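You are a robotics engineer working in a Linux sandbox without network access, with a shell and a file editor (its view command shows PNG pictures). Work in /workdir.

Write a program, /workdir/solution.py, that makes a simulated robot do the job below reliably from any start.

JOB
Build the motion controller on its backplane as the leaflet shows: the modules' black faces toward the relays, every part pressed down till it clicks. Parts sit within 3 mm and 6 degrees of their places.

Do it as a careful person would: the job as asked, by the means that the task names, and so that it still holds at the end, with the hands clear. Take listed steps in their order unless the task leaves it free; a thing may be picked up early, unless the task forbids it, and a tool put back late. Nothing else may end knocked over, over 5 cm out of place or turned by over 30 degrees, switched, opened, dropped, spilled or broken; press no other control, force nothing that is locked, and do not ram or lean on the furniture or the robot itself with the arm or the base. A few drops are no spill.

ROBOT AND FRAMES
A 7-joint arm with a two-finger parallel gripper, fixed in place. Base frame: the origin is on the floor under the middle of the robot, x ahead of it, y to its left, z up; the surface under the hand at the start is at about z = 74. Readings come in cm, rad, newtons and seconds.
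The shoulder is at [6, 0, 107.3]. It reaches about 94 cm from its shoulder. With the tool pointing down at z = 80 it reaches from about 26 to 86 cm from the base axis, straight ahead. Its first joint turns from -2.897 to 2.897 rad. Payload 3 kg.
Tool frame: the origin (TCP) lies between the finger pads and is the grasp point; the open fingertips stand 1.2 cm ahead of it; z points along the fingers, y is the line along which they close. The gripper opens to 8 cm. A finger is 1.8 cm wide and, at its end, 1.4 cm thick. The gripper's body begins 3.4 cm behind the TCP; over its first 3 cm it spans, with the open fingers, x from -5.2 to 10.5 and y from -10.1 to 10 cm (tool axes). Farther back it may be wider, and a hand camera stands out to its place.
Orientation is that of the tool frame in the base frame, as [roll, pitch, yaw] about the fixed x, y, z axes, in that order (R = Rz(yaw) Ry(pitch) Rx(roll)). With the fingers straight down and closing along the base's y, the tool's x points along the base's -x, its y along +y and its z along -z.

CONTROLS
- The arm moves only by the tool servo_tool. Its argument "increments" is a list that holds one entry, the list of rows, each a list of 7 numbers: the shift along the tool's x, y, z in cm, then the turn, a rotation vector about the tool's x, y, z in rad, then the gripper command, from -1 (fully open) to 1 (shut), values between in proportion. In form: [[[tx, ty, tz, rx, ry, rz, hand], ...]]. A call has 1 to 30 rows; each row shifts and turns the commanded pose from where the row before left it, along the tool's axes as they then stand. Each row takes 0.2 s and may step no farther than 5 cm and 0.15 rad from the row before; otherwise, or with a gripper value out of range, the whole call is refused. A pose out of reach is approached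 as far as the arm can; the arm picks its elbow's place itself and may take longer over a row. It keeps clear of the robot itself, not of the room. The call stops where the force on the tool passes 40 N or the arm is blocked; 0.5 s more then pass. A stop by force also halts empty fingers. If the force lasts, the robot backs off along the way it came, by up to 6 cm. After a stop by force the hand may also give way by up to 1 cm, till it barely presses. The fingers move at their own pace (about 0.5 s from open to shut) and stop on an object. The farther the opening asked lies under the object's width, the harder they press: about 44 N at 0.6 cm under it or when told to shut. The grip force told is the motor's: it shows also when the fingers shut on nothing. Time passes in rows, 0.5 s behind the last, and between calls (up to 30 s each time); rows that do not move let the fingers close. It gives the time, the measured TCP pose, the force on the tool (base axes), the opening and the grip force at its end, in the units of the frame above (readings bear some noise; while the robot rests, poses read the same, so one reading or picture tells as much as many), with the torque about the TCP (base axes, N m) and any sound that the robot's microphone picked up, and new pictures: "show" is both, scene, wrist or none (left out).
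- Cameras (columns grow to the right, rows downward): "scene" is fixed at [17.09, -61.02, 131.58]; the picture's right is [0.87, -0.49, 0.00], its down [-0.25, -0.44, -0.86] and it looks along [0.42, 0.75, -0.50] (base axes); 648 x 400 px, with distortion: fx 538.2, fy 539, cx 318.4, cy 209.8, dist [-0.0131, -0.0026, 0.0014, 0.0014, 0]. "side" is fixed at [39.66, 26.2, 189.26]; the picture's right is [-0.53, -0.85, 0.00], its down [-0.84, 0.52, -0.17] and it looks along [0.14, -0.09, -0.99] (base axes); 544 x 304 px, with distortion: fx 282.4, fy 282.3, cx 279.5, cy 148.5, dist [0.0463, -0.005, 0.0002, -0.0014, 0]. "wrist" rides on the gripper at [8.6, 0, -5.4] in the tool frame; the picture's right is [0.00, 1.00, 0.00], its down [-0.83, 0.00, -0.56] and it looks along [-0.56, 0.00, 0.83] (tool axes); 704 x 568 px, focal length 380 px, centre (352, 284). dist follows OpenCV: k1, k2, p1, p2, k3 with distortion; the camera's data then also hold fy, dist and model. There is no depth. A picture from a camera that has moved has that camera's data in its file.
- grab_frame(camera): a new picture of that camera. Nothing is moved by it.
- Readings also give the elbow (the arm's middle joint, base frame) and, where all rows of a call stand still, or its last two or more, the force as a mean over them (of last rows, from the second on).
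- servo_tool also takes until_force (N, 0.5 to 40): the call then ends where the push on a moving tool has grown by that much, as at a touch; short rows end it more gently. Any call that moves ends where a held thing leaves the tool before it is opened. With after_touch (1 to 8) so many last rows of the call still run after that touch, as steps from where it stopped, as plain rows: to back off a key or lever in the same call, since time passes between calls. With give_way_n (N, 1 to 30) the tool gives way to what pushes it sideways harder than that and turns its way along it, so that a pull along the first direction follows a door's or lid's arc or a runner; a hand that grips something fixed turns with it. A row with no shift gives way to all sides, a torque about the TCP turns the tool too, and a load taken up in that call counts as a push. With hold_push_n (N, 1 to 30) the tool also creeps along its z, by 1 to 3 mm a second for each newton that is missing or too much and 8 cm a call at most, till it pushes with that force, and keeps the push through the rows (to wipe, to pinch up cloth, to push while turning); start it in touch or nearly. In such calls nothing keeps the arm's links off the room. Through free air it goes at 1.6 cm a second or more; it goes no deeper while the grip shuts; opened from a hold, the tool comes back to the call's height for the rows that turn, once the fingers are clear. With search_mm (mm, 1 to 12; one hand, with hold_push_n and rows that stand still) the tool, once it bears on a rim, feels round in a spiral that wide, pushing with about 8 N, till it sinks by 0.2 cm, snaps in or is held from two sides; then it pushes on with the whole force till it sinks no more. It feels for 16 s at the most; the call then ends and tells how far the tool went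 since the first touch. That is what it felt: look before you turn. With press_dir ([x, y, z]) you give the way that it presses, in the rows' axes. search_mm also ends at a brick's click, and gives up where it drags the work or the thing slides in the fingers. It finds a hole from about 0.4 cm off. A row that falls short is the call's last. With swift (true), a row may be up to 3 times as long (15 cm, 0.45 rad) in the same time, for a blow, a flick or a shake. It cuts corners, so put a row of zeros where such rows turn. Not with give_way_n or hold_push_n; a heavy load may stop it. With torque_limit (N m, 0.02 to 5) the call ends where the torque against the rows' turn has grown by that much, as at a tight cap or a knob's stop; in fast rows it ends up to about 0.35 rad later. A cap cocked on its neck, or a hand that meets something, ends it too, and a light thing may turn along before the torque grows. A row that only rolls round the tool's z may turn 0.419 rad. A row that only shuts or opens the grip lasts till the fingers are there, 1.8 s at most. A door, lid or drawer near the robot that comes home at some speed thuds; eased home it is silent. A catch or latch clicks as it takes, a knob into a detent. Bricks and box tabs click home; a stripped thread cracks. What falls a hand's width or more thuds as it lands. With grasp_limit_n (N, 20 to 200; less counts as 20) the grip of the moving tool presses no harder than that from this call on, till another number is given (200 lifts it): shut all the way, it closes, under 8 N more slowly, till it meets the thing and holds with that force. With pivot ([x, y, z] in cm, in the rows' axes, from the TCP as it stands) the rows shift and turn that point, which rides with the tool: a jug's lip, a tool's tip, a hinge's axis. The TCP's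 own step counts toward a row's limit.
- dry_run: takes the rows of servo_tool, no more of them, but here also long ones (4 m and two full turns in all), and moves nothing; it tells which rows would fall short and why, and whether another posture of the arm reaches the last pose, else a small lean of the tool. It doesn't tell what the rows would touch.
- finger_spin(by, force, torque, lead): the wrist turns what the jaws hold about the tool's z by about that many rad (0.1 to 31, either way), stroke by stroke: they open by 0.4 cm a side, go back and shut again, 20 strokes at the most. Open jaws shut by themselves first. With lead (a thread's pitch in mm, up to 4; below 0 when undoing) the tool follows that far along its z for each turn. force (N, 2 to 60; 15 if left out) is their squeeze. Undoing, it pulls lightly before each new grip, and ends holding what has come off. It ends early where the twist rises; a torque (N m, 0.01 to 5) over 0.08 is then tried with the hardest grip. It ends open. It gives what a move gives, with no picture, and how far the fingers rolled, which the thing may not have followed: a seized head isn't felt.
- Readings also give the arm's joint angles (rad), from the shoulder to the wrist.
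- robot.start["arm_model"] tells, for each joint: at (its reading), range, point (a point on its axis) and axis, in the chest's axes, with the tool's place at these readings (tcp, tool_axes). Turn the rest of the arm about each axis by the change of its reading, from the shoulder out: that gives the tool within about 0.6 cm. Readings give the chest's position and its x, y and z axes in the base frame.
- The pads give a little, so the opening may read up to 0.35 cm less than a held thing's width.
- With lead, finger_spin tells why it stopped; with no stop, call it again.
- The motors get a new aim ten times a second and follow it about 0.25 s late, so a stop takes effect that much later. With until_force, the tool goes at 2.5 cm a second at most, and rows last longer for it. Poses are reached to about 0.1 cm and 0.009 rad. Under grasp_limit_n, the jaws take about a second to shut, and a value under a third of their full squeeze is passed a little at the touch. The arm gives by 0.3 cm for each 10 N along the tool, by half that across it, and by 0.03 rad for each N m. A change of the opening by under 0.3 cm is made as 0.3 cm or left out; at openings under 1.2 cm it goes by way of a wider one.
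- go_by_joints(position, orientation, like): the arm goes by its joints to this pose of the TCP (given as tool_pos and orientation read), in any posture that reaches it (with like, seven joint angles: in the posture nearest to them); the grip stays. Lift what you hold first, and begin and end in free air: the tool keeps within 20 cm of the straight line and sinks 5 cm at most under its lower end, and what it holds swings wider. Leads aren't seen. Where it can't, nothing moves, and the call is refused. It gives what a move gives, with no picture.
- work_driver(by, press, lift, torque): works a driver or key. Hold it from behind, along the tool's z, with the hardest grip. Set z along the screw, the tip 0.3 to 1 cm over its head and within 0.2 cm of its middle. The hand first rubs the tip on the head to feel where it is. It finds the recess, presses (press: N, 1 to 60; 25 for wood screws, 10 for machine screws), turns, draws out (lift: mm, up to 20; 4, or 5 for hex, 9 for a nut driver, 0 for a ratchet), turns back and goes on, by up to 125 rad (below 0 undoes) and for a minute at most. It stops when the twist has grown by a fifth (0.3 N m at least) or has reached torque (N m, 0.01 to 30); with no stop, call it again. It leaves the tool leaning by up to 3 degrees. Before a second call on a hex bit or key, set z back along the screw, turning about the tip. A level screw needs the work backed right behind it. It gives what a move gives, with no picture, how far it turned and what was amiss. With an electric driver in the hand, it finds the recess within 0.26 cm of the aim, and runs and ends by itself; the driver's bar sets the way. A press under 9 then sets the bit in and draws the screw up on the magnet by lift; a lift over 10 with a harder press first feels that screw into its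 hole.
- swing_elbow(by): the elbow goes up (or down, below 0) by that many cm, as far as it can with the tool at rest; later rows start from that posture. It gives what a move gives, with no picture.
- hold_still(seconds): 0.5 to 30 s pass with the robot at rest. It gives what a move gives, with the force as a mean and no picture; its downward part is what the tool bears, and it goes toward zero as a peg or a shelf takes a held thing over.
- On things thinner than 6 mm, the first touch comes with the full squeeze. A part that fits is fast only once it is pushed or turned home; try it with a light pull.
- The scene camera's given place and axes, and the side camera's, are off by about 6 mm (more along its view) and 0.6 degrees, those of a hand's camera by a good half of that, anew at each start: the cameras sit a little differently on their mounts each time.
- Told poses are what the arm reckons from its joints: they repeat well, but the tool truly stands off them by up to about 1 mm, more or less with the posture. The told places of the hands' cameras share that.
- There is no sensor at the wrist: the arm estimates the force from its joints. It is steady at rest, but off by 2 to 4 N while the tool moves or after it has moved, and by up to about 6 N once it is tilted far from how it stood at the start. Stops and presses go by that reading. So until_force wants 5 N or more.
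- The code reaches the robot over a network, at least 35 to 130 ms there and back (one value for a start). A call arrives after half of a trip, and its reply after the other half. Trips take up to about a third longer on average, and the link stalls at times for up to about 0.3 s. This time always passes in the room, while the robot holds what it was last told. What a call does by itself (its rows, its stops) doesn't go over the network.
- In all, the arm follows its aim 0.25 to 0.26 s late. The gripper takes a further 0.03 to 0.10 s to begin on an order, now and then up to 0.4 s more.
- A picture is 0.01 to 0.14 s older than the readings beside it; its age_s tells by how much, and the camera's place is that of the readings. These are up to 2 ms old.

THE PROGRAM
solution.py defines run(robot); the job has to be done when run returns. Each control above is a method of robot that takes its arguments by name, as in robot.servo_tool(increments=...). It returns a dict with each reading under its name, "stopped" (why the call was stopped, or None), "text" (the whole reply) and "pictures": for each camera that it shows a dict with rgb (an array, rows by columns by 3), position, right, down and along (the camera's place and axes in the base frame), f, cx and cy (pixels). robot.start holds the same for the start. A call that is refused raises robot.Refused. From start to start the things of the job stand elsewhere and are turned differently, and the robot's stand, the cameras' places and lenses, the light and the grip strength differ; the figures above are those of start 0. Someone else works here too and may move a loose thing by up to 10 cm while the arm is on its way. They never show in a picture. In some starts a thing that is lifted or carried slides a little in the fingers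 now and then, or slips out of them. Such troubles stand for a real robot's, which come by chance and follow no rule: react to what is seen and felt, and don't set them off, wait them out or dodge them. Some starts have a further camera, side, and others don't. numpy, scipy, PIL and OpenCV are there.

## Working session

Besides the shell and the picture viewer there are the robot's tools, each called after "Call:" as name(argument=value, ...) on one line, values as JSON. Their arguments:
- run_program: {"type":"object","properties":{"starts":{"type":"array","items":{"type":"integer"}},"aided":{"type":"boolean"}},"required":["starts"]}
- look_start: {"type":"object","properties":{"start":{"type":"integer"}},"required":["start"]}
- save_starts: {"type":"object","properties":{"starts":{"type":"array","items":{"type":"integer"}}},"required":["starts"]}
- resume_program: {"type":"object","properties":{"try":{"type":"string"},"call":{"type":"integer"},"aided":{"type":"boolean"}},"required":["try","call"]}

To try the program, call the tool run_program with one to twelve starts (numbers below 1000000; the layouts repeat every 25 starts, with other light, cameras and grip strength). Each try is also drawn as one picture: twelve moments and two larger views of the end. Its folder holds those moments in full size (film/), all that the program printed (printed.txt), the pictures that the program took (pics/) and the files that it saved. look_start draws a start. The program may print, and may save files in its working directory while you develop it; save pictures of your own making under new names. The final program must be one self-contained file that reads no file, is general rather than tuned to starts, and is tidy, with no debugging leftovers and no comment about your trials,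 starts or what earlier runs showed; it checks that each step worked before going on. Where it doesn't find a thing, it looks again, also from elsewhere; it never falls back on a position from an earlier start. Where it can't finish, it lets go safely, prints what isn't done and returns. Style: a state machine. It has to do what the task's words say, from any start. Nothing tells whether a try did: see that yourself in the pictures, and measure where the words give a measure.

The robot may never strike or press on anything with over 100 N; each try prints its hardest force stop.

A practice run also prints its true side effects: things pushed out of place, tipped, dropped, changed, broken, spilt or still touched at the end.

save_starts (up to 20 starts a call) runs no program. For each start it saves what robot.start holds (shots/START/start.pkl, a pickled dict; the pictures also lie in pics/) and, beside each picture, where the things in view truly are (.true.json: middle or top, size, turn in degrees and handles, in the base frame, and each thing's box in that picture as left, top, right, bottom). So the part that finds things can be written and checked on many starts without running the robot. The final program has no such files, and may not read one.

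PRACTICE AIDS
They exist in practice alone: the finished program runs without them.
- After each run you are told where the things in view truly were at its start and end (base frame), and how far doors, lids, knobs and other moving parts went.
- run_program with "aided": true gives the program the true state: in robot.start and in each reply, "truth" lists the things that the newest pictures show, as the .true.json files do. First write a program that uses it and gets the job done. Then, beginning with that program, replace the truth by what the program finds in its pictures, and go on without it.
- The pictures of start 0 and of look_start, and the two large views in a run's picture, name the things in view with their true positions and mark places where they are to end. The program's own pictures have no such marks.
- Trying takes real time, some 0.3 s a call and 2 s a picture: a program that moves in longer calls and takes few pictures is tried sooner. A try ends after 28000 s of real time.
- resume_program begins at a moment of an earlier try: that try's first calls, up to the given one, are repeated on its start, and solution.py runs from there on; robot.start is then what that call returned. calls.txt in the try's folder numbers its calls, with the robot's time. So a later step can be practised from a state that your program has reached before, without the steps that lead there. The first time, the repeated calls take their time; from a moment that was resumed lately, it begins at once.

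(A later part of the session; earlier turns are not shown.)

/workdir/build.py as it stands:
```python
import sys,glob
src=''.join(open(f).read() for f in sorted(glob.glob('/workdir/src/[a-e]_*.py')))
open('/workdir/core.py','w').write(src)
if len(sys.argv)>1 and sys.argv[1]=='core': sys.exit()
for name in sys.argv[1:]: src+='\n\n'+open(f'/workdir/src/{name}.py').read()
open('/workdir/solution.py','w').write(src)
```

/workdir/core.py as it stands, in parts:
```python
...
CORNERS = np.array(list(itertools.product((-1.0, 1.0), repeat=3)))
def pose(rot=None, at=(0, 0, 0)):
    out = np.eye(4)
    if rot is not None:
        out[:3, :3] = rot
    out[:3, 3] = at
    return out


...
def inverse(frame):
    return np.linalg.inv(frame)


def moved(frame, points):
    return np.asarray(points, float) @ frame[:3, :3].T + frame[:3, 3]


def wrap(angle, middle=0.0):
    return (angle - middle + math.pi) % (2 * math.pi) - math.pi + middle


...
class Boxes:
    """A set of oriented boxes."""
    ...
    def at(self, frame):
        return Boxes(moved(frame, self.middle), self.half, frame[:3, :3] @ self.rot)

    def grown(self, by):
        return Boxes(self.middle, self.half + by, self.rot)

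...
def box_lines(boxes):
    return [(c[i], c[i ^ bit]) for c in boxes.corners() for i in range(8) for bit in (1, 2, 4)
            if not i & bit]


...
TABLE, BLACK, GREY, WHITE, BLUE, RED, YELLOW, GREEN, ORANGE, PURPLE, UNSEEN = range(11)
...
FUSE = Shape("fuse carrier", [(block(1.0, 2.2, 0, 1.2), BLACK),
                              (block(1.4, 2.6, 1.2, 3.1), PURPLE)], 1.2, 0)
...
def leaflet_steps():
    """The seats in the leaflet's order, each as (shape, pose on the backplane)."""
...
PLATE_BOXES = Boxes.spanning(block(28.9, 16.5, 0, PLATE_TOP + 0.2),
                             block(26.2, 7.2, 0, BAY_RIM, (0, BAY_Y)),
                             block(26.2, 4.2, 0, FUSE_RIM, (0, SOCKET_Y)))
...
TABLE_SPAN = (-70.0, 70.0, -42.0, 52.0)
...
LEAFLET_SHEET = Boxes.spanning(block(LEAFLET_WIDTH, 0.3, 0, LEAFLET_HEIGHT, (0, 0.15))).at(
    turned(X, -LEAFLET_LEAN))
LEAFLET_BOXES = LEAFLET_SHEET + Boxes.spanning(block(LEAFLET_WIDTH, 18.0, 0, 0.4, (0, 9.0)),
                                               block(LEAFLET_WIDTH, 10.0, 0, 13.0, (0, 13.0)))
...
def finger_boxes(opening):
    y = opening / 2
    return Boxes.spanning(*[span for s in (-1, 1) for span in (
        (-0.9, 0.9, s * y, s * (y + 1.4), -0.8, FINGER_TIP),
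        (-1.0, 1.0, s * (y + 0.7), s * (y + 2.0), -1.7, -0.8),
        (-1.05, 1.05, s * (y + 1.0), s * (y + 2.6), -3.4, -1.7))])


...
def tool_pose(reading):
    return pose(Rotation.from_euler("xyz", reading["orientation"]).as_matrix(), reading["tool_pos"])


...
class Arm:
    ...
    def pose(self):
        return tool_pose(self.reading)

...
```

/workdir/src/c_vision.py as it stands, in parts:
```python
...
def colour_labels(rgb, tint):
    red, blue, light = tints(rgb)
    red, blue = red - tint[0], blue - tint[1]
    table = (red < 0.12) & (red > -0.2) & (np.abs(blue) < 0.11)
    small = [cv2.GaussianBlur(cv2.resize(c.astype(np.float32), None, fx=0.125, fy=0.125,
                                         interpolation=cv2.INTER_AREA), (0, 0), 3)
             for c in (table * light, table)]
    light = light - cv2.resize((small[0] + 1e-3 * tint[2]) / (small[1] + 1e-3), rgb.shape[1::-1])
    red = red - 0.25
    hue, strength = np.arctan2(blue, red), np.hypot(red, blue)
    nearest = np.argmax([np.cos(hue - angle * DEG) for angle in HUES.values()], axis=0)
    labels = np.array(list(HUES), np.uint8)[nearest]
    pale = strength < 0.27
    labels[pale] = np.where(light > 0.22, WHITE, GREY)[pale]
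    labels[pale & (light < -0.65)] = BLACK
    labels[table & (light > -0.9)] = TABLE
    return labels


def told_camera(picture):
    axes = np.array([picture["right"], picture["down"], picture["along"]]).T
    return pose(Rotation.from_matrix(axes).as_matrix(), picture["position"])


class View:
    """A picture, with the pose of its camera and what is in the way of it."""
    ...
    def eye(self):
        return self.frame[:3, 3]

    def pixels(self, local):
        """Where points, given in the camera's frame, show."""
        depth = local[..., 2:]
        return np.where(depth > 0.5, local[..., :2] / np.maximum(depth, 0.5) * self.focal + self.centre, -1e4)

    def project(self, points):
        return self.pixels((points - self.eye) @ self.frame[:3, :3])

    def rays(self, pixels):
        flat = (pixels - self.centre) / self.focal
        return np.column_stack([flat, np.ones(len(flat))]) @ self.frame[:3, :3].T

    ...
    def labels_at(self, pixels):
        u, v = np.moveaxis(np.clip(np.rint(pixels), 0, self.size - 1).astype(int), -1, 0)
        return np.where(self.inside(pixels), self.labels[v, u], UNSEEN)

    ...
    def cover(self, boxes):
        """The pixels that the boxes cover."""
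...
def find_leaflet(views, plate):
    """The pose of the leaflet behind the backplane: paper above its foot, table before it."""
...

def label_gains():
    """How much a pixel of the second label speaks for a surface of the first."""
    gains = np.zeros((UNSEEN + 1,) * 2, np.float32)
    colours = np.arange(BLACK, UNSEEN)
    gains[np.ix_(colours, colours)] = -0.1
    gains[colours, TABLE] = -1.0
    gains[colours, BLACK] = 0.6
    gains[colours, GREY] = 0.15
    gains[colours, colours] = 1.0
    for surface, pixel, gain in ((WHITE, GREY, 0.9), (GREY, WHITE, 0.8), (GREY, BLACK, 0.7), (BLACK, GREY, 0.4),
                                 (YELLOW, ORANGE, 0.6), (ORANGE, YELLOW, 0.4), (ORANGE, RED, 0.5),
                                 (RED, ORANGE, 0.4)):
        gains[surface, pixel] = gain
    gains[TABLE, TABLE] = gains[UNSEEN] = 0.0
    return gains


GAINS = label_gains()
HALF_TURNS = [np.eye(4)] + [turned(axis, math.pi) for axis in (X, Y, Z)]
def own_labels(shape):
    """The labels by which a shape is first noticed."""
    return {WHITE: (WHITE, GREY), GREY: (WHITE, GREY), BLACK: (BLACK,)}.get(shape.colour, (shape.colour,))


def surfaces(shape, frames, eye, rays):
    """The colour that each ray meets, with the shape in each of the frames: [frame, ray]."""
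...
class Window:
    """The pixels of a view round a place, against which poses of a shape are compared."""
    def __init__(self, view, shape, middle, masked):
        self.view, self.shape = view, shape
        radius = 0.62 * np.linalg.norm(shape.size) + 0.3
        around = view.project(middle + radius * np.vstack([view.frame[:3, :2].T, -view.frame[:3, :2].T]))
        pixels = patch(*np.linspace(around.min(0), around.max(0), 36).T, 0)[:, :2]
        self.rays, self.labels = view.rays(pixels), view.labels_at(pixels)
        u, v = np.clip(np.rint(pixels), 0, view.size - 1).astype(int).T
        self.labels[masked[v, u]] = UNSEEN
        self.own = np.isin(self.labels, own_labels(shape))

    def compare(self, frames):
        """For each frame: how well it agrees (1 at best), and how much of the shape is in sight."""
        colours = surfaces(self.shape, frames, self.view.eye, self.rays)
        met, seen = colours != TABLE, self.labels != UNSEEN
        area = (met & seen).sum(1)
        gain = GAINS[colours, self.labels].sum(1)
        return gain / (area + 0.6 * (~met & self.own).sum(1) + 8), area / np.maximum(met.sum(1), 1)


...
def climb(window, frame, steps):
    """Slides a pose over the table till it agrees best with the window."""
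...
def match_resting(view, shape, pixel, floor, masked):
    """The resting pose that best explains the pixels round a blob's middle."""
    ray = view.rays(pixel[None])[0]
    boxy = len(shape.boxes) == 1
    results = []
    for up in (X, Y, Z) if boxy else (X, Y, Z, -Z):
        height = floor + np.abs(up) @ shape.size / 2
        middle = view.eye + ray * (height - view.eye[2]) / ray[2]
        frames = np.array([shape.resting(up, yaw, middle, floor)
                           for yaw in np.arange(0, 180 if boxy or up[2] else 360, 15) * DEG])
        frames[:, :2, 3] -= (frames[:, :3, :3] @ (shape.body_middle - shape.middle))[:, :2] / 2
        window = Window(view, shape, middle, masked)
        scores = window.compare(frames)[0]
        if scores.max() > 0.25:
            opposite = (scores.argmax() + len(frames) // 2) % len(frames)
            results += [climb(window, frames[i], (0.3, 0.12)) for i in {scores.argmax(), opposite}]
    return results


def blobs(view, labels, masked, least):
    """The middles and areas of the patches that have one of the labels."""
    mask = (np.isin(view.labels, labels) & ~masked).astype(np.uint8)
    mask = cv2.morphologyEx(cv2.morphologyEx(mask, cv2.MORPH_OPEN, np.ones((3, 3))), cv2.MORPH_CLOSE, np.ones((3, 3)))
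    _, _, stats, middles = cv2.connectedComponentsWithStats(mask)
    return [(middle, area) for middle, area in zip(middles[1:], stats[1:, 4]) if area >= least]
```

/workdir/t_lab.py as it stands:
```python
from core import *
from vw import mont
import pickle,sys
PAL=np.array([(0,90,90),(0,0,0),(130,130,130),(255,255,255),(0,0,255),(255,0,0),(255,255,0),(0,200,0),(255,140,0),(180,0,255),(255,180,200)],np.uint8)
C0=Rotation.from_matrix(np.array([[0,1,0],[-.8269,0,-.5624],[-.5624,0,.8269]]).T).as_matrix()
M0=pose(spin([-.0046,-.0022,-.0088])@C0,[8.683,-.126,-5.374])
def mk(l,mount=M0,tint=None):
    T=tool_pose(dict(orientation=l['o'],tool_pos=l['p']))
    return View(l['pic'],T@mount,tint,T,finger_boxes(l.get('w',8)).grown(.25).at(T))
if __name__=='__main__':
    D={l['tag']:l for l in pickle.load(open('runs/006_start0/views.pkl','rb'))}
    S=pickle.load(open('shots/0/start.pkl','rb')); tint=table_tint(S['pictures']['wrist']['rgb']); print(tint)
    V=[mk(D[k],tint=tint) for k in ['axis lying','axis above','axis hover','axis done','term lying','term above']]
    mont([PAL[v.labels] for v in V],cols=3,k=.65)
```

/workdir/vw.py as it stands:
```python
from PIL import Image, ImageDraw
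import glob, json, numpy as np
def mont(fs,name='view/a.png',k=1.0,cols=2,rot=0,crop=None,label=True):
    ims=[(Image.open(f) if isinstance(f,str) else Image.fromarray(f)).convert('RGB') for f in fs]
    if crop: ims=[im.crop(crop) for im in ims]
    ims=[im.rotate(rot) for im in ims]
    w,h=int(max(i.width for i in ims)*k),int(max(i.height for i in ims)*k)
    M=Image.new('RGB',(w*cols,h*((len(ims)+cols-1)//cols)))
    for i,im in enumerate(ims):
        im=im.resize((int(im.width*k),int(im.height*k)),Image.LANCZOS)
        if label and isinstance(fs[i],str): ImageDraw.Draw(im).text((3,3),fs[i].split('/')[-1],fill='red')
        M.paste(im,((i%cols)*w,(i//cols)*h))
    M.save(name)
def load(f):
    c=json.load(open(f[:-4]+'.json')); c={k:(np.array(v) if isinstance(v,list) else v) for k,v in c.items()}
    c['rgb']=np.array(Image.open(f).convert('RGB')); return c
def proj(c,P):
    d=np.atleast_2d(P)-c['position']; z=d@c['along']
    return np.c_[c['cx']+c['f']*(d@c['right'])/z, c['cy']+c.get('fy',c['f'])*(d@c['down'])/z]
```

View /workdir/view/a.png

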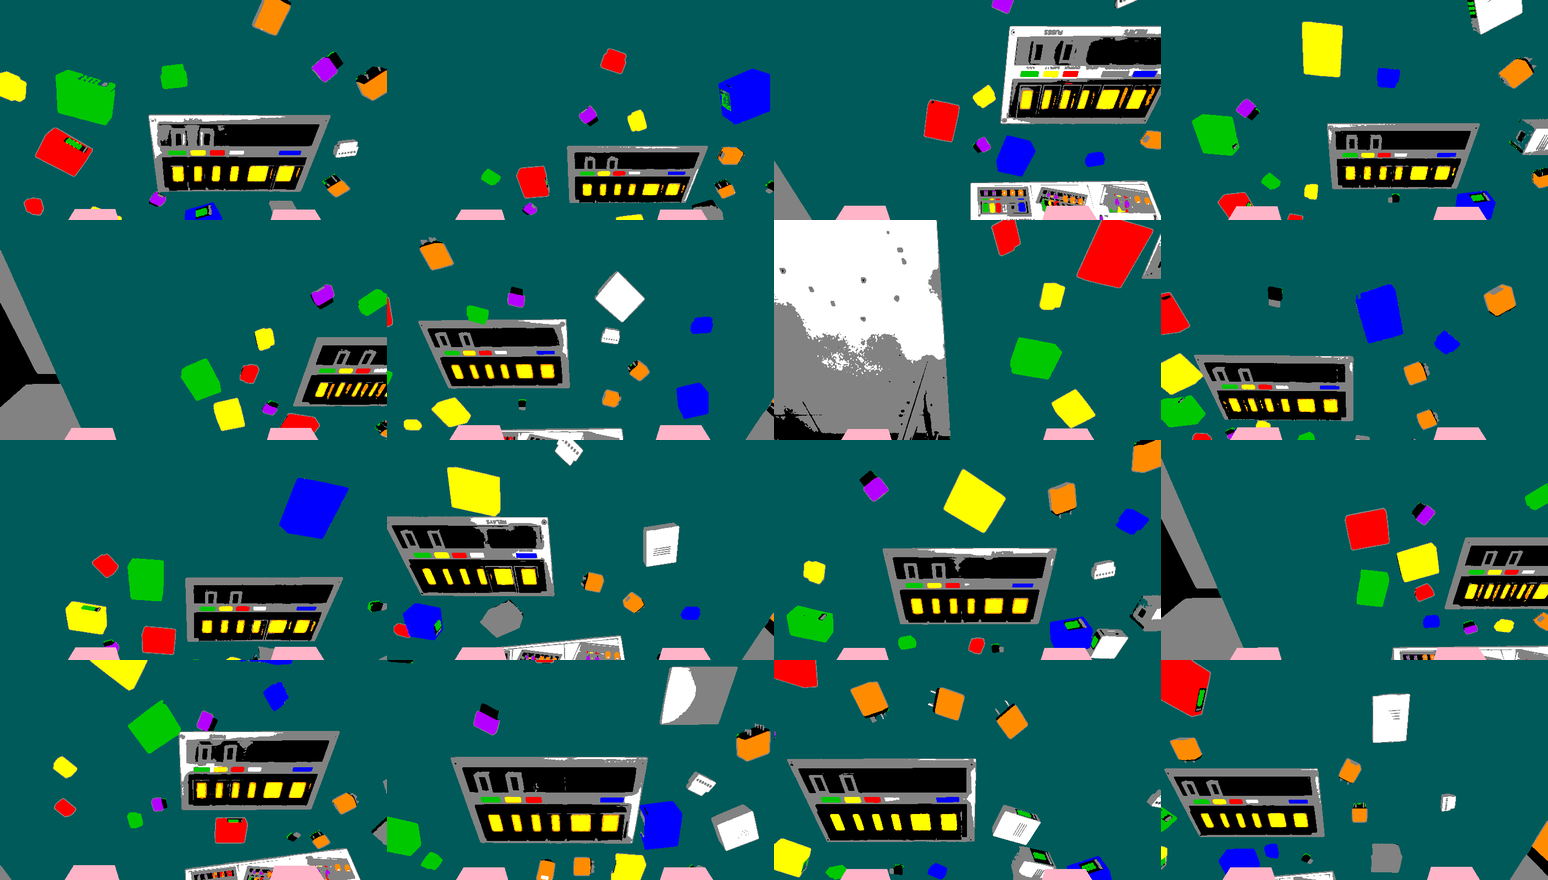

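```bash
cd /workdir; python3 - <<'E'
s=open('src/c_vision.py').read()
s=s.replace("""    for surface, pixel, gain in ((WHITE, GREY, 0.9), (GREY, WHITE, 0.8), (GREY, BLACK, 0.7), (BLACK, GREY, 0.4),
                                 (YELLOW, ORANGE, 0.6), (ORANGE, YELLOW, 0.4), (ORANGE, RED, 0.5),
                                 (RED, ORANGE, 0.4)):""","""    for surface, pixel, gain in ((WHITE, GREY, 0.85), (GREY, WHITE, 0.8), (GREY, BLACK, 0.7), (GREY, TABLE, -0.6),
                                 (BLACK, GREY, 0.6), (YELLOW, ORANGE, 0.6), (ORANGE, YELLOW, 0.4),
                                 (ORANGE, RED, 0.5), (RED, ORANGE, 0.4)):""")
s+='''

def table_around(view, hull, masked):
    """The share of bare table in a narrow band round a box."""
    band = view.labels[view.cover(hull.grown(0.5)) & ~view.cover(hull.grown(0.2)) & ~masked]
    return (band == TABLE).sum() / max((band != UNSEEN).sum(), 1)


class Sighting:
    """A part seen in one view."""

    def __init__(self, view, shape, frame, agreement, sight):
        self.shape, self.pose, self.agreement, self.sight = shape, frame, agreement, sight
        self.range = float(np.linalg.norm(moved(frame, shape.middle) - view.eye))


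def find_parts(view, shapes, plate, masked):
    """Every part that rests on the table in the view, outside the masked pixels."""
    floor, masked, found = plate[2, 3], masked.copy(), []
    for large, labels in dict.fromkeys((max(s.size) > 5, own_labels(s))
                                       for s in sorted(shapes, key=lambda s: -s.size.prod())):
        kinds = [s for s in shapes if (max(s.size) > 5, own_labels(s)) == (large, labels)]
        for pixel, area in blobs(view, labels, masked, 25):
            ray = view.rays(pixel[None])[0]
            depth = (floor + 1.5 - view.eye[2]) / min(ray[2], -1e-6)
            x, y, _ = moved(inverse(plate), view.eye + depth * ray)
            if not (ray[2] < -0.3 and depth < 70 and TABLE_SPAN[0] < x < TABLE_SPAN[1]
                    and TABLE_SPAN[2] < y < TABLE_SPAN[3]):
                continue
            area *= (depth / view.focal[0]) ** 2 / np.linalg.norm(ray)
            options = [Sighting(view, s, *match) for s in kinds
                       if 0.3 * s.body_size.prod() / s.body_size.max() < area < 4 * s.size.prod() / s.size.min()
                       for match in match_resting(view, s, pixel, floor, masked)]
            best = max(options, key=lambda option: option.agreement, default=None)
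            if best and best.agreement > 0.5:
                hull = best.shape.hull.at(best.pose)
                if table_around(view, hull, masked) > 0.55:
                    found.append(best)
                    masked |= view.cover(hull.grown(0.15))
    return found
'''
open('src/c_vision.py','w').write(s)
E
python3 build.py core; cat > t_find.py <<'E'
from t_lab import *
import time,json
PL=pickle.load(open('plates.pkl','rb'))
STEPS=leaflet_steps(); SH=list(dict.fromkeys(s for s,_ in STEPS))
def truth(s):
    T=json.load(open(f'shots/{s}/pics/000_scene.true.json'))['things']
    for cam in ('side','wrist'):
        for t in json.load(open(f'shots/{s}/pics/000_{cam}.true.json'))['things']:
            if not any(t['centre']==u['centre'] for u in T): T.append(t)
    return T
def draw(view,items):
    im=view.rgb.copy()
    for b,col in items:
        for a,c in box_lines(b):
            p=view.project(np.array([a,c]))
            if p.min()>-3000: cv2.line(im,*[tuple((q*16).astype(int).tolist()) for q in p],col,1,cv2.LINE_AA,4)
    return im
if __name__=='__main__':
  ims=[]
  for s in range(25):
    S=pickle.load(open(f'shots/{s}/start.pkl','rb')); T=tool_pose(S)
    V={k:View(p,told_camera(p),None,T,finger_boxes(8).grown(.25).at(T) if k=='wrist' else Boxes()) for k,p in S['pictures'].items()}
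    P=PL[s].copy(); v=V['wrist']; t=time.time()
    L,m=find_leaflet(list(V.values()),P); rel=inverse(P)@L; t1=time.time()-t
    mask=v.cover(PLATE_BOXES.at(P).grown(.2)+LEAFLET_BOXES.at(L).grown(1))
    P[2,3]=74
    F=find_parts(v,SH,P,mask); TT=truth(s)
    line=[]
    for f in F:
        c=moved(f.pose,f.shape.middle); u=min(TT,key=lambda t:np.linalg.norm(t['centre']-c)); d=np.linalg.norm(u['centre']-c)
        ok=np.allclose(u['size'],f.shape.size,atol=.11) and abs(f.pose[2,0])>.9
        dy=np.degrees(wrap(2*(np.arctan2(f.pose[1,2],f.pose[0,2])-np.radians(u['yaw'])))/2)
        if not ok or d>1 or abs(dy)>12 or f.agreement<.7: line.append('%s a%.2f s%.2f d%.1f y%.0f up%s r%.0f'%(f.shape.name[:9],f.agreement,f.sight,d,dy,np.abs(f.pose[2,:3]).argmax(),f.range))
    miss=[t['name'][:9] for t in TT if v.labels_at(v.project(np.array(t['centre'])))!=UNSEEN and not any(np.linalg.norm(t['centre']-moved(f.pose,f.shape.middle))<2 for f in F)]
    print(s,'leaf',rel[:2,3].round(0),'%.0f %.2f'%(np.degrees(np.arctan2(rel[1,0],rel[0,0])),m),'%.1f %.1fs'%(t1,time.time()-t-t1),len(F),line,'MISS',miss)
    ims.append(draw(v,[(f.shape.boxes.at(f.pose),(255,0,255)) for f in F]+[(LEAFLET_SHEET.at(L),(255,0,0))]))
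  pickle.dump(ims,open('/tmp/ims.pkl','wb'))
E
python3 t_find.py
```

```text
0 leaf [-2. 24.] -6 0.75 0.2 0.7s 14 ['supply mo a0.79 s0.67 d1.5 y0 up1 r46', 'relay a0.92 s0.89 d0.3 y-1 up1 r31', 'relay a0.81 s0.69 d1.1 y-42 up2 r39', 'relay a0.68 s1.00 d0.6 y0 up0 r49', 'white ter a0.70 s0.67 d2.7 y2 up2 r48', 'fuse carr a0.75 s0.72 d12.2 y67 up2 r42', 'memory bl a0.59 s0.63 d1.7 y-77 up0 r62'] MISS []
1 leaf [ 8. 22.] 3 0.68 0.2 0.7s 15 ['processor a0.80 s0.50 d1.0 y-84 up0 r63', 'input mod a0.74 s1.00 d1.3 y-3 up0 r75', 'processor a0.81 s0.71 d33.7 y-52 up0 r88', 'white ter a0.72 s0.53 d31.3 y52 up0 r84', 'fuse carr a0.83 s1.00 d9.7 y67 up2 r38', 'fuse carr a0.66 s1.00 d0.2 y8 up0 r56', 'memory bl a0.81 s0.31 d1.2 y17 up0 r65'] MISS []
2 leaf [-0. 21.] 1 0.56 0.2 0.5s 7 ['fuse carr a0.73 s1.00 d6.8 y-40 up1 r43'] MISS []
3 leaf [-10.  22.] 7 0.68 0.2 0.8s 16 ['input mod a0.75 s0.46 d1.7 y-67 up1 r39', 'input mod a0.68 s0.53 d3.3 y-87 up0 r55', 'input mod a0.60 s0.55 d37.9 y-29 up0 r92', 'supply mo a0.68 s0.60 d1.0 y-21 up0 r59', 'output mo a0.75 s0.62 d0.7 y22 up0 r60', 'white ter a0.68 s0.17 d41.1 y-62 up0 r96', 'fuse carr a0.86 s1.00 d8.3 y45 up1 r42', 'fuse carr a0.64 s1.00 d2.0 y-13 up0 r65'] MISS ['processor', 'memory bl']
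4 leaf [ 5. 20.] 0 0.75 0.2 0.5s 9 ['fuse carr a0.71 s1.00 d7.7 y-7 up0 r41', 'fuse carr a0.57 s1.00 d0.7 y-25 up0 r50', 'memory bl a0.67 s0.51 d1.2 y-86 up0 r69'] MISS []
5 leaf [-8. 22.] 0 0.82 0.2 0.8s 12 ['supply mo a0.95 s1.00 d1.3 y-1 up0 r57', 'safety mo a0.96 s1.00 d1.2 y1 up0 r63', 'relay a0.90 s1.00 d1.0 y-2 up1 r45', 'relay a0.82 s1.00 d1.2 y-52 up2 r47', 'relay a0.84 s1.00 d1.1 y-4 up0 r52', 'yellow te a0.95 s1.00 d1.4 y-0 up0 r74', 'fuse carr a0.82 s1.00 d1.5 y14 up2 r41', 'memory bl a0.53 s1.00 d1.2 y3 up2 r54'] MISS []
6 leaf [ 4. 22.] -7 0.70 0.2 0.3s 6 ['input mod a0.75 s0.53 d41.4 y37 up0 r85'] MISS []
7 leaf [ 0. 22.] 10 0.70 0.2 0.8s 15 ['processor a0.73 s0.49 d26.4 y88 up0 r81', 'relay a0.89 s1.00 d0.6 y-0 up1 r40', 'white ter a0.84 s0.70 d1.1 y11 up2 r52', 'red termi a0.79 s0.96 d2.4 y-36 up0 r45', 'yellow te a0.90 s0.23 d2.4 y-79 up2 r52', 'memory bl a0.75 s1.00 d1.2 y10 up2 r35'] MISS []
8 leaf [-6. 22.] -5 0.70 0.2 0.6s 12 ['input mod a0.78 s0.47 d1.8 y-84 up0 r56', 'input mod a0.69 s0.59 d34.0 y15 up0 r85', 'white ter a0.80 s0.62 d2.3 y37 up2 r71', 'white ter a0.72 s0.14 d35.3 y-34 up0 r87', 'fuse carr a0.72 s0.50 d5.8 y88 up0 r53'] MISS ['memory bl']
9 leaf [-10.  23.] 9 0.84 0.2 0.6s 10 ['input mod a0.74 s0.58 d35.3 y-50 up0 r96', 'relay a0.90 s1.00 d1.3 y-77 up2 r41', 'red termi a0.87 s0.53 d1.1 y41 up0 r66'] MISS []
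10 leaf [-4. 22.] 1 0.86 0.2 0.7s 13 ['input mod a0.67 s0.56 d1.9 y49 up0 r56', 'relay a0.89 s1.00 d1.3 y-21 up2 r35', 'fuse carr a0.81 s1.00 d14.5 y-30 up0 r36'] MISS ['memory bl']
11 leaf [ 4. 21.] 1 0.81 0.2 0.6s 10 ['relay a0.79 s0.57 d1.1 y3 up0 r68', 'fuse carr a0.89 s1.00 d1.0 y-56 up2 r40', 'fuse carr a0.72 s1.00 d7.5 y38 up0 r58'] MISS []
12 leaf [-7. 24.] 10 0.77 0.2 0.7s 14 ['safety mo a0.86 s0.59 d2.5 y-53 up2 r38', 'relay a0.92 s0.45 d2.0 y-42 up2 r60', 'white ter a0.75 s0.68 d2.3 y-71 up2 r66', 'yellow te a0.84 s0.19 d2.9 y89 up1 r39', 'fuse carr a0.71 s1.00 d7.6 y87 up2 r45', 'memory bl a0.62 s0.31 d0.8 y-42 up2 r58'] MISS ['memory bl']
13 leaf [ 4. 23.] -1 0.76 0.2 0.6s 13 ['input mod a0.85 s1.00 d1.6 y-0 up0 r33', 'relay a0.86 s1.00 d1.2 y-1 up1 r44', 'relay a0.78 s1.00 d0.5 y17 up2 r44', 'fuse carr a0.81 s1.00 d0.9 y29 up2 r32'] MISS ['memory bl']
14 leaf [-6. 25.] 9 0.81 0.2 0.5s 12 ['processor a0.78 s0.81 d1.1 y-2 up0 r46', 'output mo a0.70 s0.28 d2.5 y-73 up2 r35', 'safety mo a0.93 s0.91 d1.3 y-6 up0 r57', 'relay a0.93 s1.00 d1.0 y-40 up2 r31', 'white ter a0.70 s0.35 d0.9 y11 up2 r48', 'white ter a0.70 s0.50 d36.3 y-28 up0 r86', 'green ter a0.95 s0.87 d1.1 y-6 up0 r56'] MISS ['memory bl']
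15 leaf [ 4. 22.] 7 0.77 0.2 0.7s 11 ['input mod a0.95 s1.00 d1.0 y-1 up0 r38', 'processor a0.89 s1.00 d1.1 y2 up0 r52', 'supply mo a0.94 s0.73 d1.7 y5 up0 r60', 'output mo a0.93 s0.71 d1.1 y-5 up0 r45', 'relay a0.86 s1.00 d1.1 y6 up0 r49', 'relay a0.84 s1.00 d1.0 y28 up2 r39', 'relay a0.82 s1.00 d1.3 y-1 up2 r43', 'blue term a0.94 s1.00 d1.5 y-3 up0 r56', 'white ter a0.79 s1.00 d1.2 y4 up0 r48', 'yellow te a0.81 s0.32 d1.6 y29 up2 r70', 'green ter a0.76 s0.68 d2.4 y-15 up1 r60'] MISS ['memory bl']
16 leaf [ 2. 24.] 5 0.59 0.2 0.9s 18 ['white ter a0.64 s1.00 d1.1 y4 up1 r36', 'white ter a0.67 s0.64 d2.5 y78 up2 r50', 'white ter a0.68 s0.93 d21.1 y38 up1 r73', 'white ter a0.72 s0.48 d48.5 y-11 up0 r99', 'fuse carr a0.69 s1.00 d6.6 y78 up0 r52', 'fuse carr a0.68 s1.00 d0.6 y6 up0 r53'] MISS []
17 leaf [-6. 21.] 2 0.52 0.2 0.5s 7 ['input mod a0.73 s0.40 d1.0 y70 up0 r70', 'yellow te a0.84 s0.83 d2.7 y-7 up0 r45', 'fuse carr a0.74 s1.00 d9.9 y51 up0 r39'] MISS []
18 leaf [10. 19.] 2 0.83 0.2 0.9s 15 ['processor a0.85 s1.00 d1.2 y-47 up2 r39', 'relay a0.85 s0.90 d0.6 y-86 up0 r65', 'white ter a0.54 s0.46 d1.6 y-28 up1 r57', 'fuse carr a0.82 s1.00 d0.7 y-7 up1 r42', 'fuse carr a0.64 s1.00 d8.0 y-70 up0 r56'] MISS []
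19 leaf [-11.  22.] 5 0.82 0.2 0.7s 13 ['processor a0.70 s0.47 d1.8 y89 up0 r57', 'input mod a0.69 s0.50 d39.6 y48 up0 r78', 'output mo a0.93 s0.62 d1.1 y13 up0 r75', 'green ter a0.78 s0.84 d1.6 y21 up1 r84', 'green ter a0.93 s1.00 d1.2 y-3 up0 r81', 'memory bl a0.87 s0.58 d1.4 y5 up1 r60'] MISS []
20 leaf [12. 22.] 4 0.66 0.2 0.9s 16 ['input mod a0.70 s0.59 d35.2 y65 up0 r81', 'blue term a0.80 s0.96 d3.0 y89 up2 r51', 'white ter a0.76 s1.00 d0.7 y-68 up2 r38', 'red termi a0.73 s0.62 d1.0 y12 up0 r53', 'fuse carr a0.80 s1.00 d1.7 y71 up2 r33', 'fuse carr a0.56 s1.00 d9.0 y60 up0 r48', 'memory bl a0.64 s0.37 d0.8 y79 up2 r50', 'memory bl a0.85 s0.20 d1.8 y-18 up2 r55'] MISS []
21 leaf [-9. 22.] -2 0.79 0.2 0.9s 12 ['input mod a0.72 s1.00 d1.7 y87 up0 r51', 'input mod a0.62 s0.37 d3.3 y86 up1 r61', 'relay a0.86 s1.00 d1.8 y42 up2 r39', 'relay a0.81 s1.00 d1.3 y14 up0 r59', 'white ter a0.84 s1.00 d1.1 y4 up0 r59'] MISS ['input mod', 'memory bl']
22 leaf [ 3. 24.] 7 0.73 0.2 0.7s 9 ['fuse carr a0.60 s1.00 d9.8 y8 up0 r58', 'fuse carr a0.62 s1.00 d0.7 y11 up0 r65'] MISS ['input mod', 'memory bl']
23 leaf [-6. 23.] 7 0.83 0.2 0.7s 11 ['relay a0.85 s1.00 d1.3 y-43 up2 r35', 'yellow te a0.92 s0.45 d3.4 y-34 up2 r64', 'memory bl a0.69 s0.35 d1.4 y-70 up2 r47'] MISS ['memory bl']
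24 leaf [-8. 24.] -4 0.63 0.2 0.8s 15 ['input mod a0.59 s1.00 d2.4 y-2 up0 r53', 'relay a0.88 s1.00 d1.8 y1 up2 r37', 'relay a0.83 s0.99 d0.6 y81 up0 r60', 'blue term a0.71 s0.69 d3.0 y-87 up2 r57', 'white ter a0.57 s0.65 d10.1 y-39 up1 r69', 'white ter a0.69 s0.72 d40.8 y-90 up0 r97', 'memory bl a0.73 s1.00 d1.0 y-75 up2 r41'] MISS ['processor']
```

```bash
cd /workdir; cat > /tmp/z.py <<'E'
import sys; sys.path.insert(0,'/workdir')
from t_find import *
ims=[]
for s in (0,5,9,11,13,15,18,20,24):
    S=pickle.load(open(f'shots/{s}/start.pkl','rb')); T=tool_pose(S); p=S['pictures']['wrist']
    v=View(p,told_camera(p),None,T,finger_boxes(8).grown(.25).at(T)); P=PL[s].copy(); P[2,3]=74
    F=find_parts(v,SH,P,v.cover(PLATE_BOXES.at(P).grown(.2)))
    for f in F:
        if abs(f.pose[2,0])<.9 and f.sight>.9 and f.range<50:
            c=v.project(moved(f.pose,f.shape.middle)).astype(int); k=4
            A=np.array([[k,0,-(c[0]-25)*k+1.5],[0,k,-(c[1]-25)*k+1.5]],float)
            a=cv2.warpAffine(v.rgb,A,(200,200),flags=cv2.INTER_CUBIC); b=cv2.warpAffine(PAL[v.labels],A,(200,200),flags=cv2.INTER_NEAREST)
            for l in box_lines(f.shape.boxes.at(f.pose)):
                q=v.project(np.array(l))@A[:,:2].T+A[:,2]; cv2.line(b,*[tuple(x.astype(int).tolist()) for x in q],(255,0,255),1)
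            ims+=[a,b]
mont(ims[:32],cols=8,k=.9)
E
python3 /tmp/z.py
```

```text
(no output)
```

View /workdir/view/a.png

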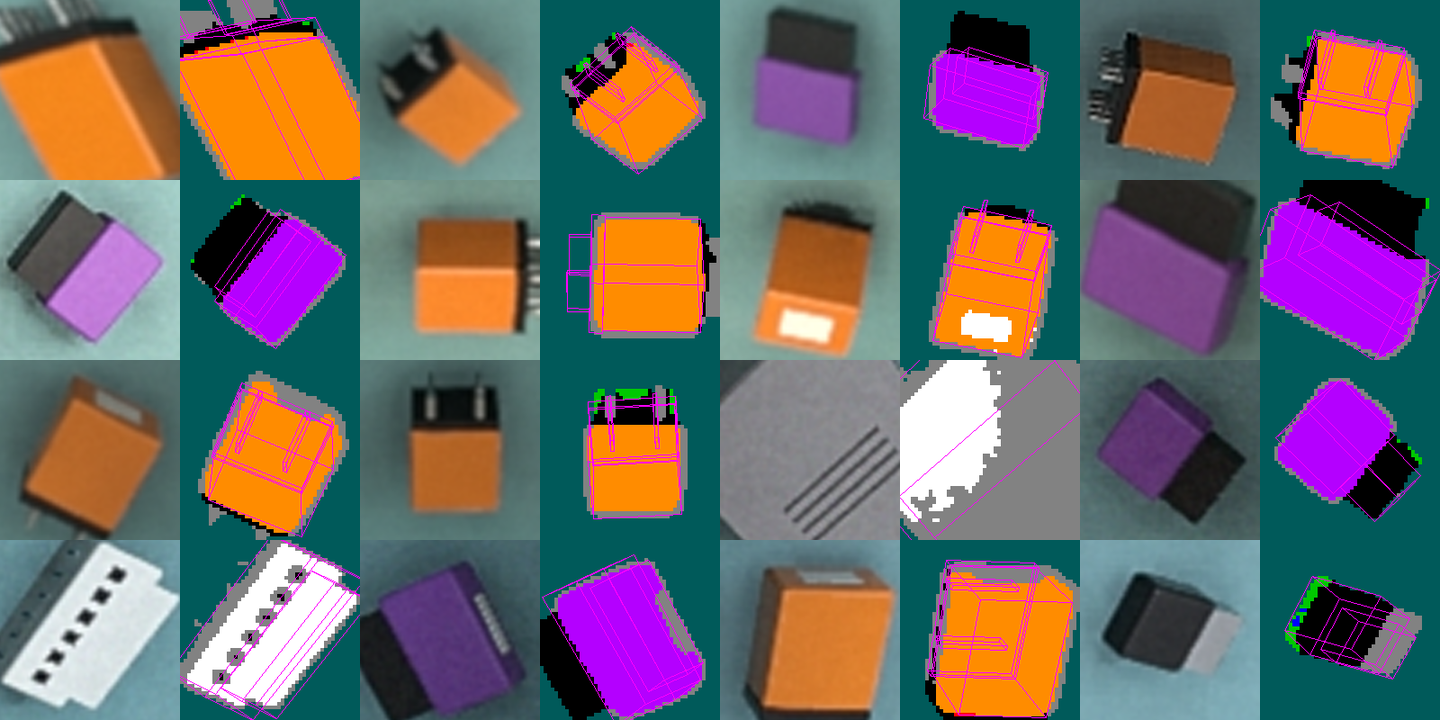

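```bash
cd /workdir; python3 - <<'E'
s=open('src/c_vision.py').read()
s=s.replace("""    labels[pale & (light < -0.65)] = BLACK
    labels[table & (light > -0.9)] = TABLE
""","""    labels[(pale & (light < -0.6)) | ((strength < 0.45) & (light < -0.9))] = BLACK
    labels[table & (light > -0.9)] = TABLE
""")
s=s.replace("""    gains[colours, BLACK] = 0.6
""","""    gains[colours, BLACK] = 0.6 if marked else -0.2
""").replace("def label_gains():","def label_gains(marked):").replace("GAINS = label_gains()","GAINS = {marked: label_gains(marked) for marked in (False, True)}")
s=s.replace("""        self.own = np.isin(self.labels, own_labels(shape))
""","""        own = np.isin(self.labels, [*own_labels(shape), *shape.colours, BLACK]) & (self.labels != UNSEEN)
        _, pieces = cv2.connectedComponents(own.reshape(36, 36).astype(np.uint8))
        self.own = own & np.isin(pieces, pieces[14:22, 14:22]).ravel()
""").replace("gain = GAINS[colours, self.labels].sum(1)","gain = GAINS[bool(self.shape.marks)][colours, self.labels].sum(1)").replace("0.6 * (~met & self.own)","(~met & self.own)")
s=s.replace('''    def compare(self, frames):''','''    def centred(self, frames):
        """The frames, slid over the table till the shape's outline is centred on its pixels."""
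        met = (surfaces(self.shape, frames, self.view.eye, self.rays) != TABLE) & (self.labels != UNSEEN)
        ground = self.rays * (self.middle[2] - self.view.eye[2]) / np.minimum(self.rays[:, 2:], -0.05)
        frames = frames.copy()
        if self.own.any():
            frames[:, :3, 3] += (ground[self.own].mean(0) - met @ ground / np.maximum(met.sum(1), 1)[:, None]) * [1, 1, 0]
        return frames

    def compare(self, frames):''').replace("self.view, self.shape = view, shape\n        radius","self.view, self.shape, self.middle = view, shape, middle\n        radius")
s=s.replace("""        frames[:, :2, 3] -= (frames[:, :3, :3] @ (shape.body_middle - shape.middle))[:, :2] / 2
        window = Window(view, shape, middle, masked)
""","""        window = Window(view, shape, middle, masked)
        frames = window.centred(frames)
""").replace("climb(window, frames[i], (0.3, 0.12))","climb(window, frames[i], (0.2, 0.08))")
s=s.replace("""            if not (ray[2] < -0.3 and depth < 70 and""","""            if not (ray[2] < -0.3 and depth * np.linalg.norm(ray) < 58 and""")
s=s.replace("best = max(options, key=lambda option: option.agreement, default=None)","best = max(options, key=lambda o: o.agreement + 0.04 * abs(o.pose[2, 0]), default=None)")
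s=s.replace("if best and best.agreement > 0.5:","if best and best.agreement > 0.5 and best.sight > 0.8:")
open('src/c_vision.py','w').write(s)
s=open('t_find.py').read()
s=s.replace("if not ok or d>1 or abs(dy)>12 or f.agreement<.7:","if (not ok or d>1.8 or abs(dy)>12 or f.agreement<.65) and not (f.shape is FUSE and d>3 and abs(f.pose[2,0])>.9):").replace("if v.labels_at(v.project(np.array(t['centre'])))!=UNSEEN and","if (v.labels_at(v.project(np.array(t['centre'])+CORNERS*max(t['size'])/2))!=UNSEEN).all() and np.linalg.norm(t['centre']-v.eye)<55 and").replace("print(s,'leaf',rel[:2,3].round(0),'%.0f %.2f'%(np.degrees(np.arctan2(rel[1,0],rel[0,0])),m),'%.1f %.1fs'%(t1,time.time()-t-t1),","print(s,")
open('t_find.py','w').write(s)
E
python3 build.py core; python3 t_find.py;python3 /tmp/z.py
```

```text
0 11 [] MISS ['supply mo']
1 9 ['memory bl a0.51 s1.00 d1.2 y82 up0 r58'] MISS []
2 5 [] MISS []
3 7 [] MISS ['memory bl']
4 7 [] MISS []
5 9 ['memory bl a0.53 s1.00 d1.3 y3 up2 r54'] MISS ['terminal ']
6 5 [] MISS []
7 10 ['red termi a0.67 s0.96 d2.4 y-22 up0 r45', 'memory bl a0.74 s1.00 d0.4 y-2 up1 r36'] MISS ['terminal ']
8 7 ['memory bl a0.62 s0.98 d0.3 y-26 up0 r55'] MISS ['terminal ']
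9 7 [] MISS []
10 11 [] MISS ['memory bl']
11 6 [] MISS []
12 9 [] MISS []
13 10 ['input mod a0.85 s1.00 d1.6 y-0 up0 r33', 'relay a0.80 s1.00 d0.4 y17 up2 r44'] MISS []
14 10 ['relay a0.84 s1.00 d1.0 y-40 up2 r31', 'red termi a0.82 s0.89 d1.9 y-86 up0 r38', 'memory bl a0.54 s1.00 d0.8 y-9 up0 r50'] MISS []
15 8 [] MISS ['memory bl']
16 14 ['white ter a0.60 s1.00 d1.1 y-2 up1 r36'] MISS []
17 6 ['yellow te a0.76 s0.86 d2.8 y-1 up0 r44'] MISS []
18 13 ['processor a0.84 s1.00 d1.2 y-47 up2 r39', 'memory bl a0.71 s0.84 d0.8 y-43 up2 r56'] MISS []
19 7 ['memory bl a0.63 s0.99 d1.9 y-39 up2 r55'] MISS []
20 11 ['blue term a0.71 s0.93 d3.0 y89 up2 r51', 'white ter a0.75 s1.00 d0.7 y-68 up2 r38'] MISS []
21 8 ['input mod a0.68 s1.00 d1.7 y88 up0 r51'] MISS ['memory bl']
22 5 [] MISS []
23 10 ['memory bl a0.52 s1.00 d0.7 y-3 up1 r44'] MISS []
24 10 ['input mod a0.52 s1.00 d2.1 y1 up0 r53', 'relay a0.83 s1.00 d1.6 y1 up2 r37', 'memory bl a0.75 s1.00 d1.0 y-75 up2 r41'] MISS ['processor']
```

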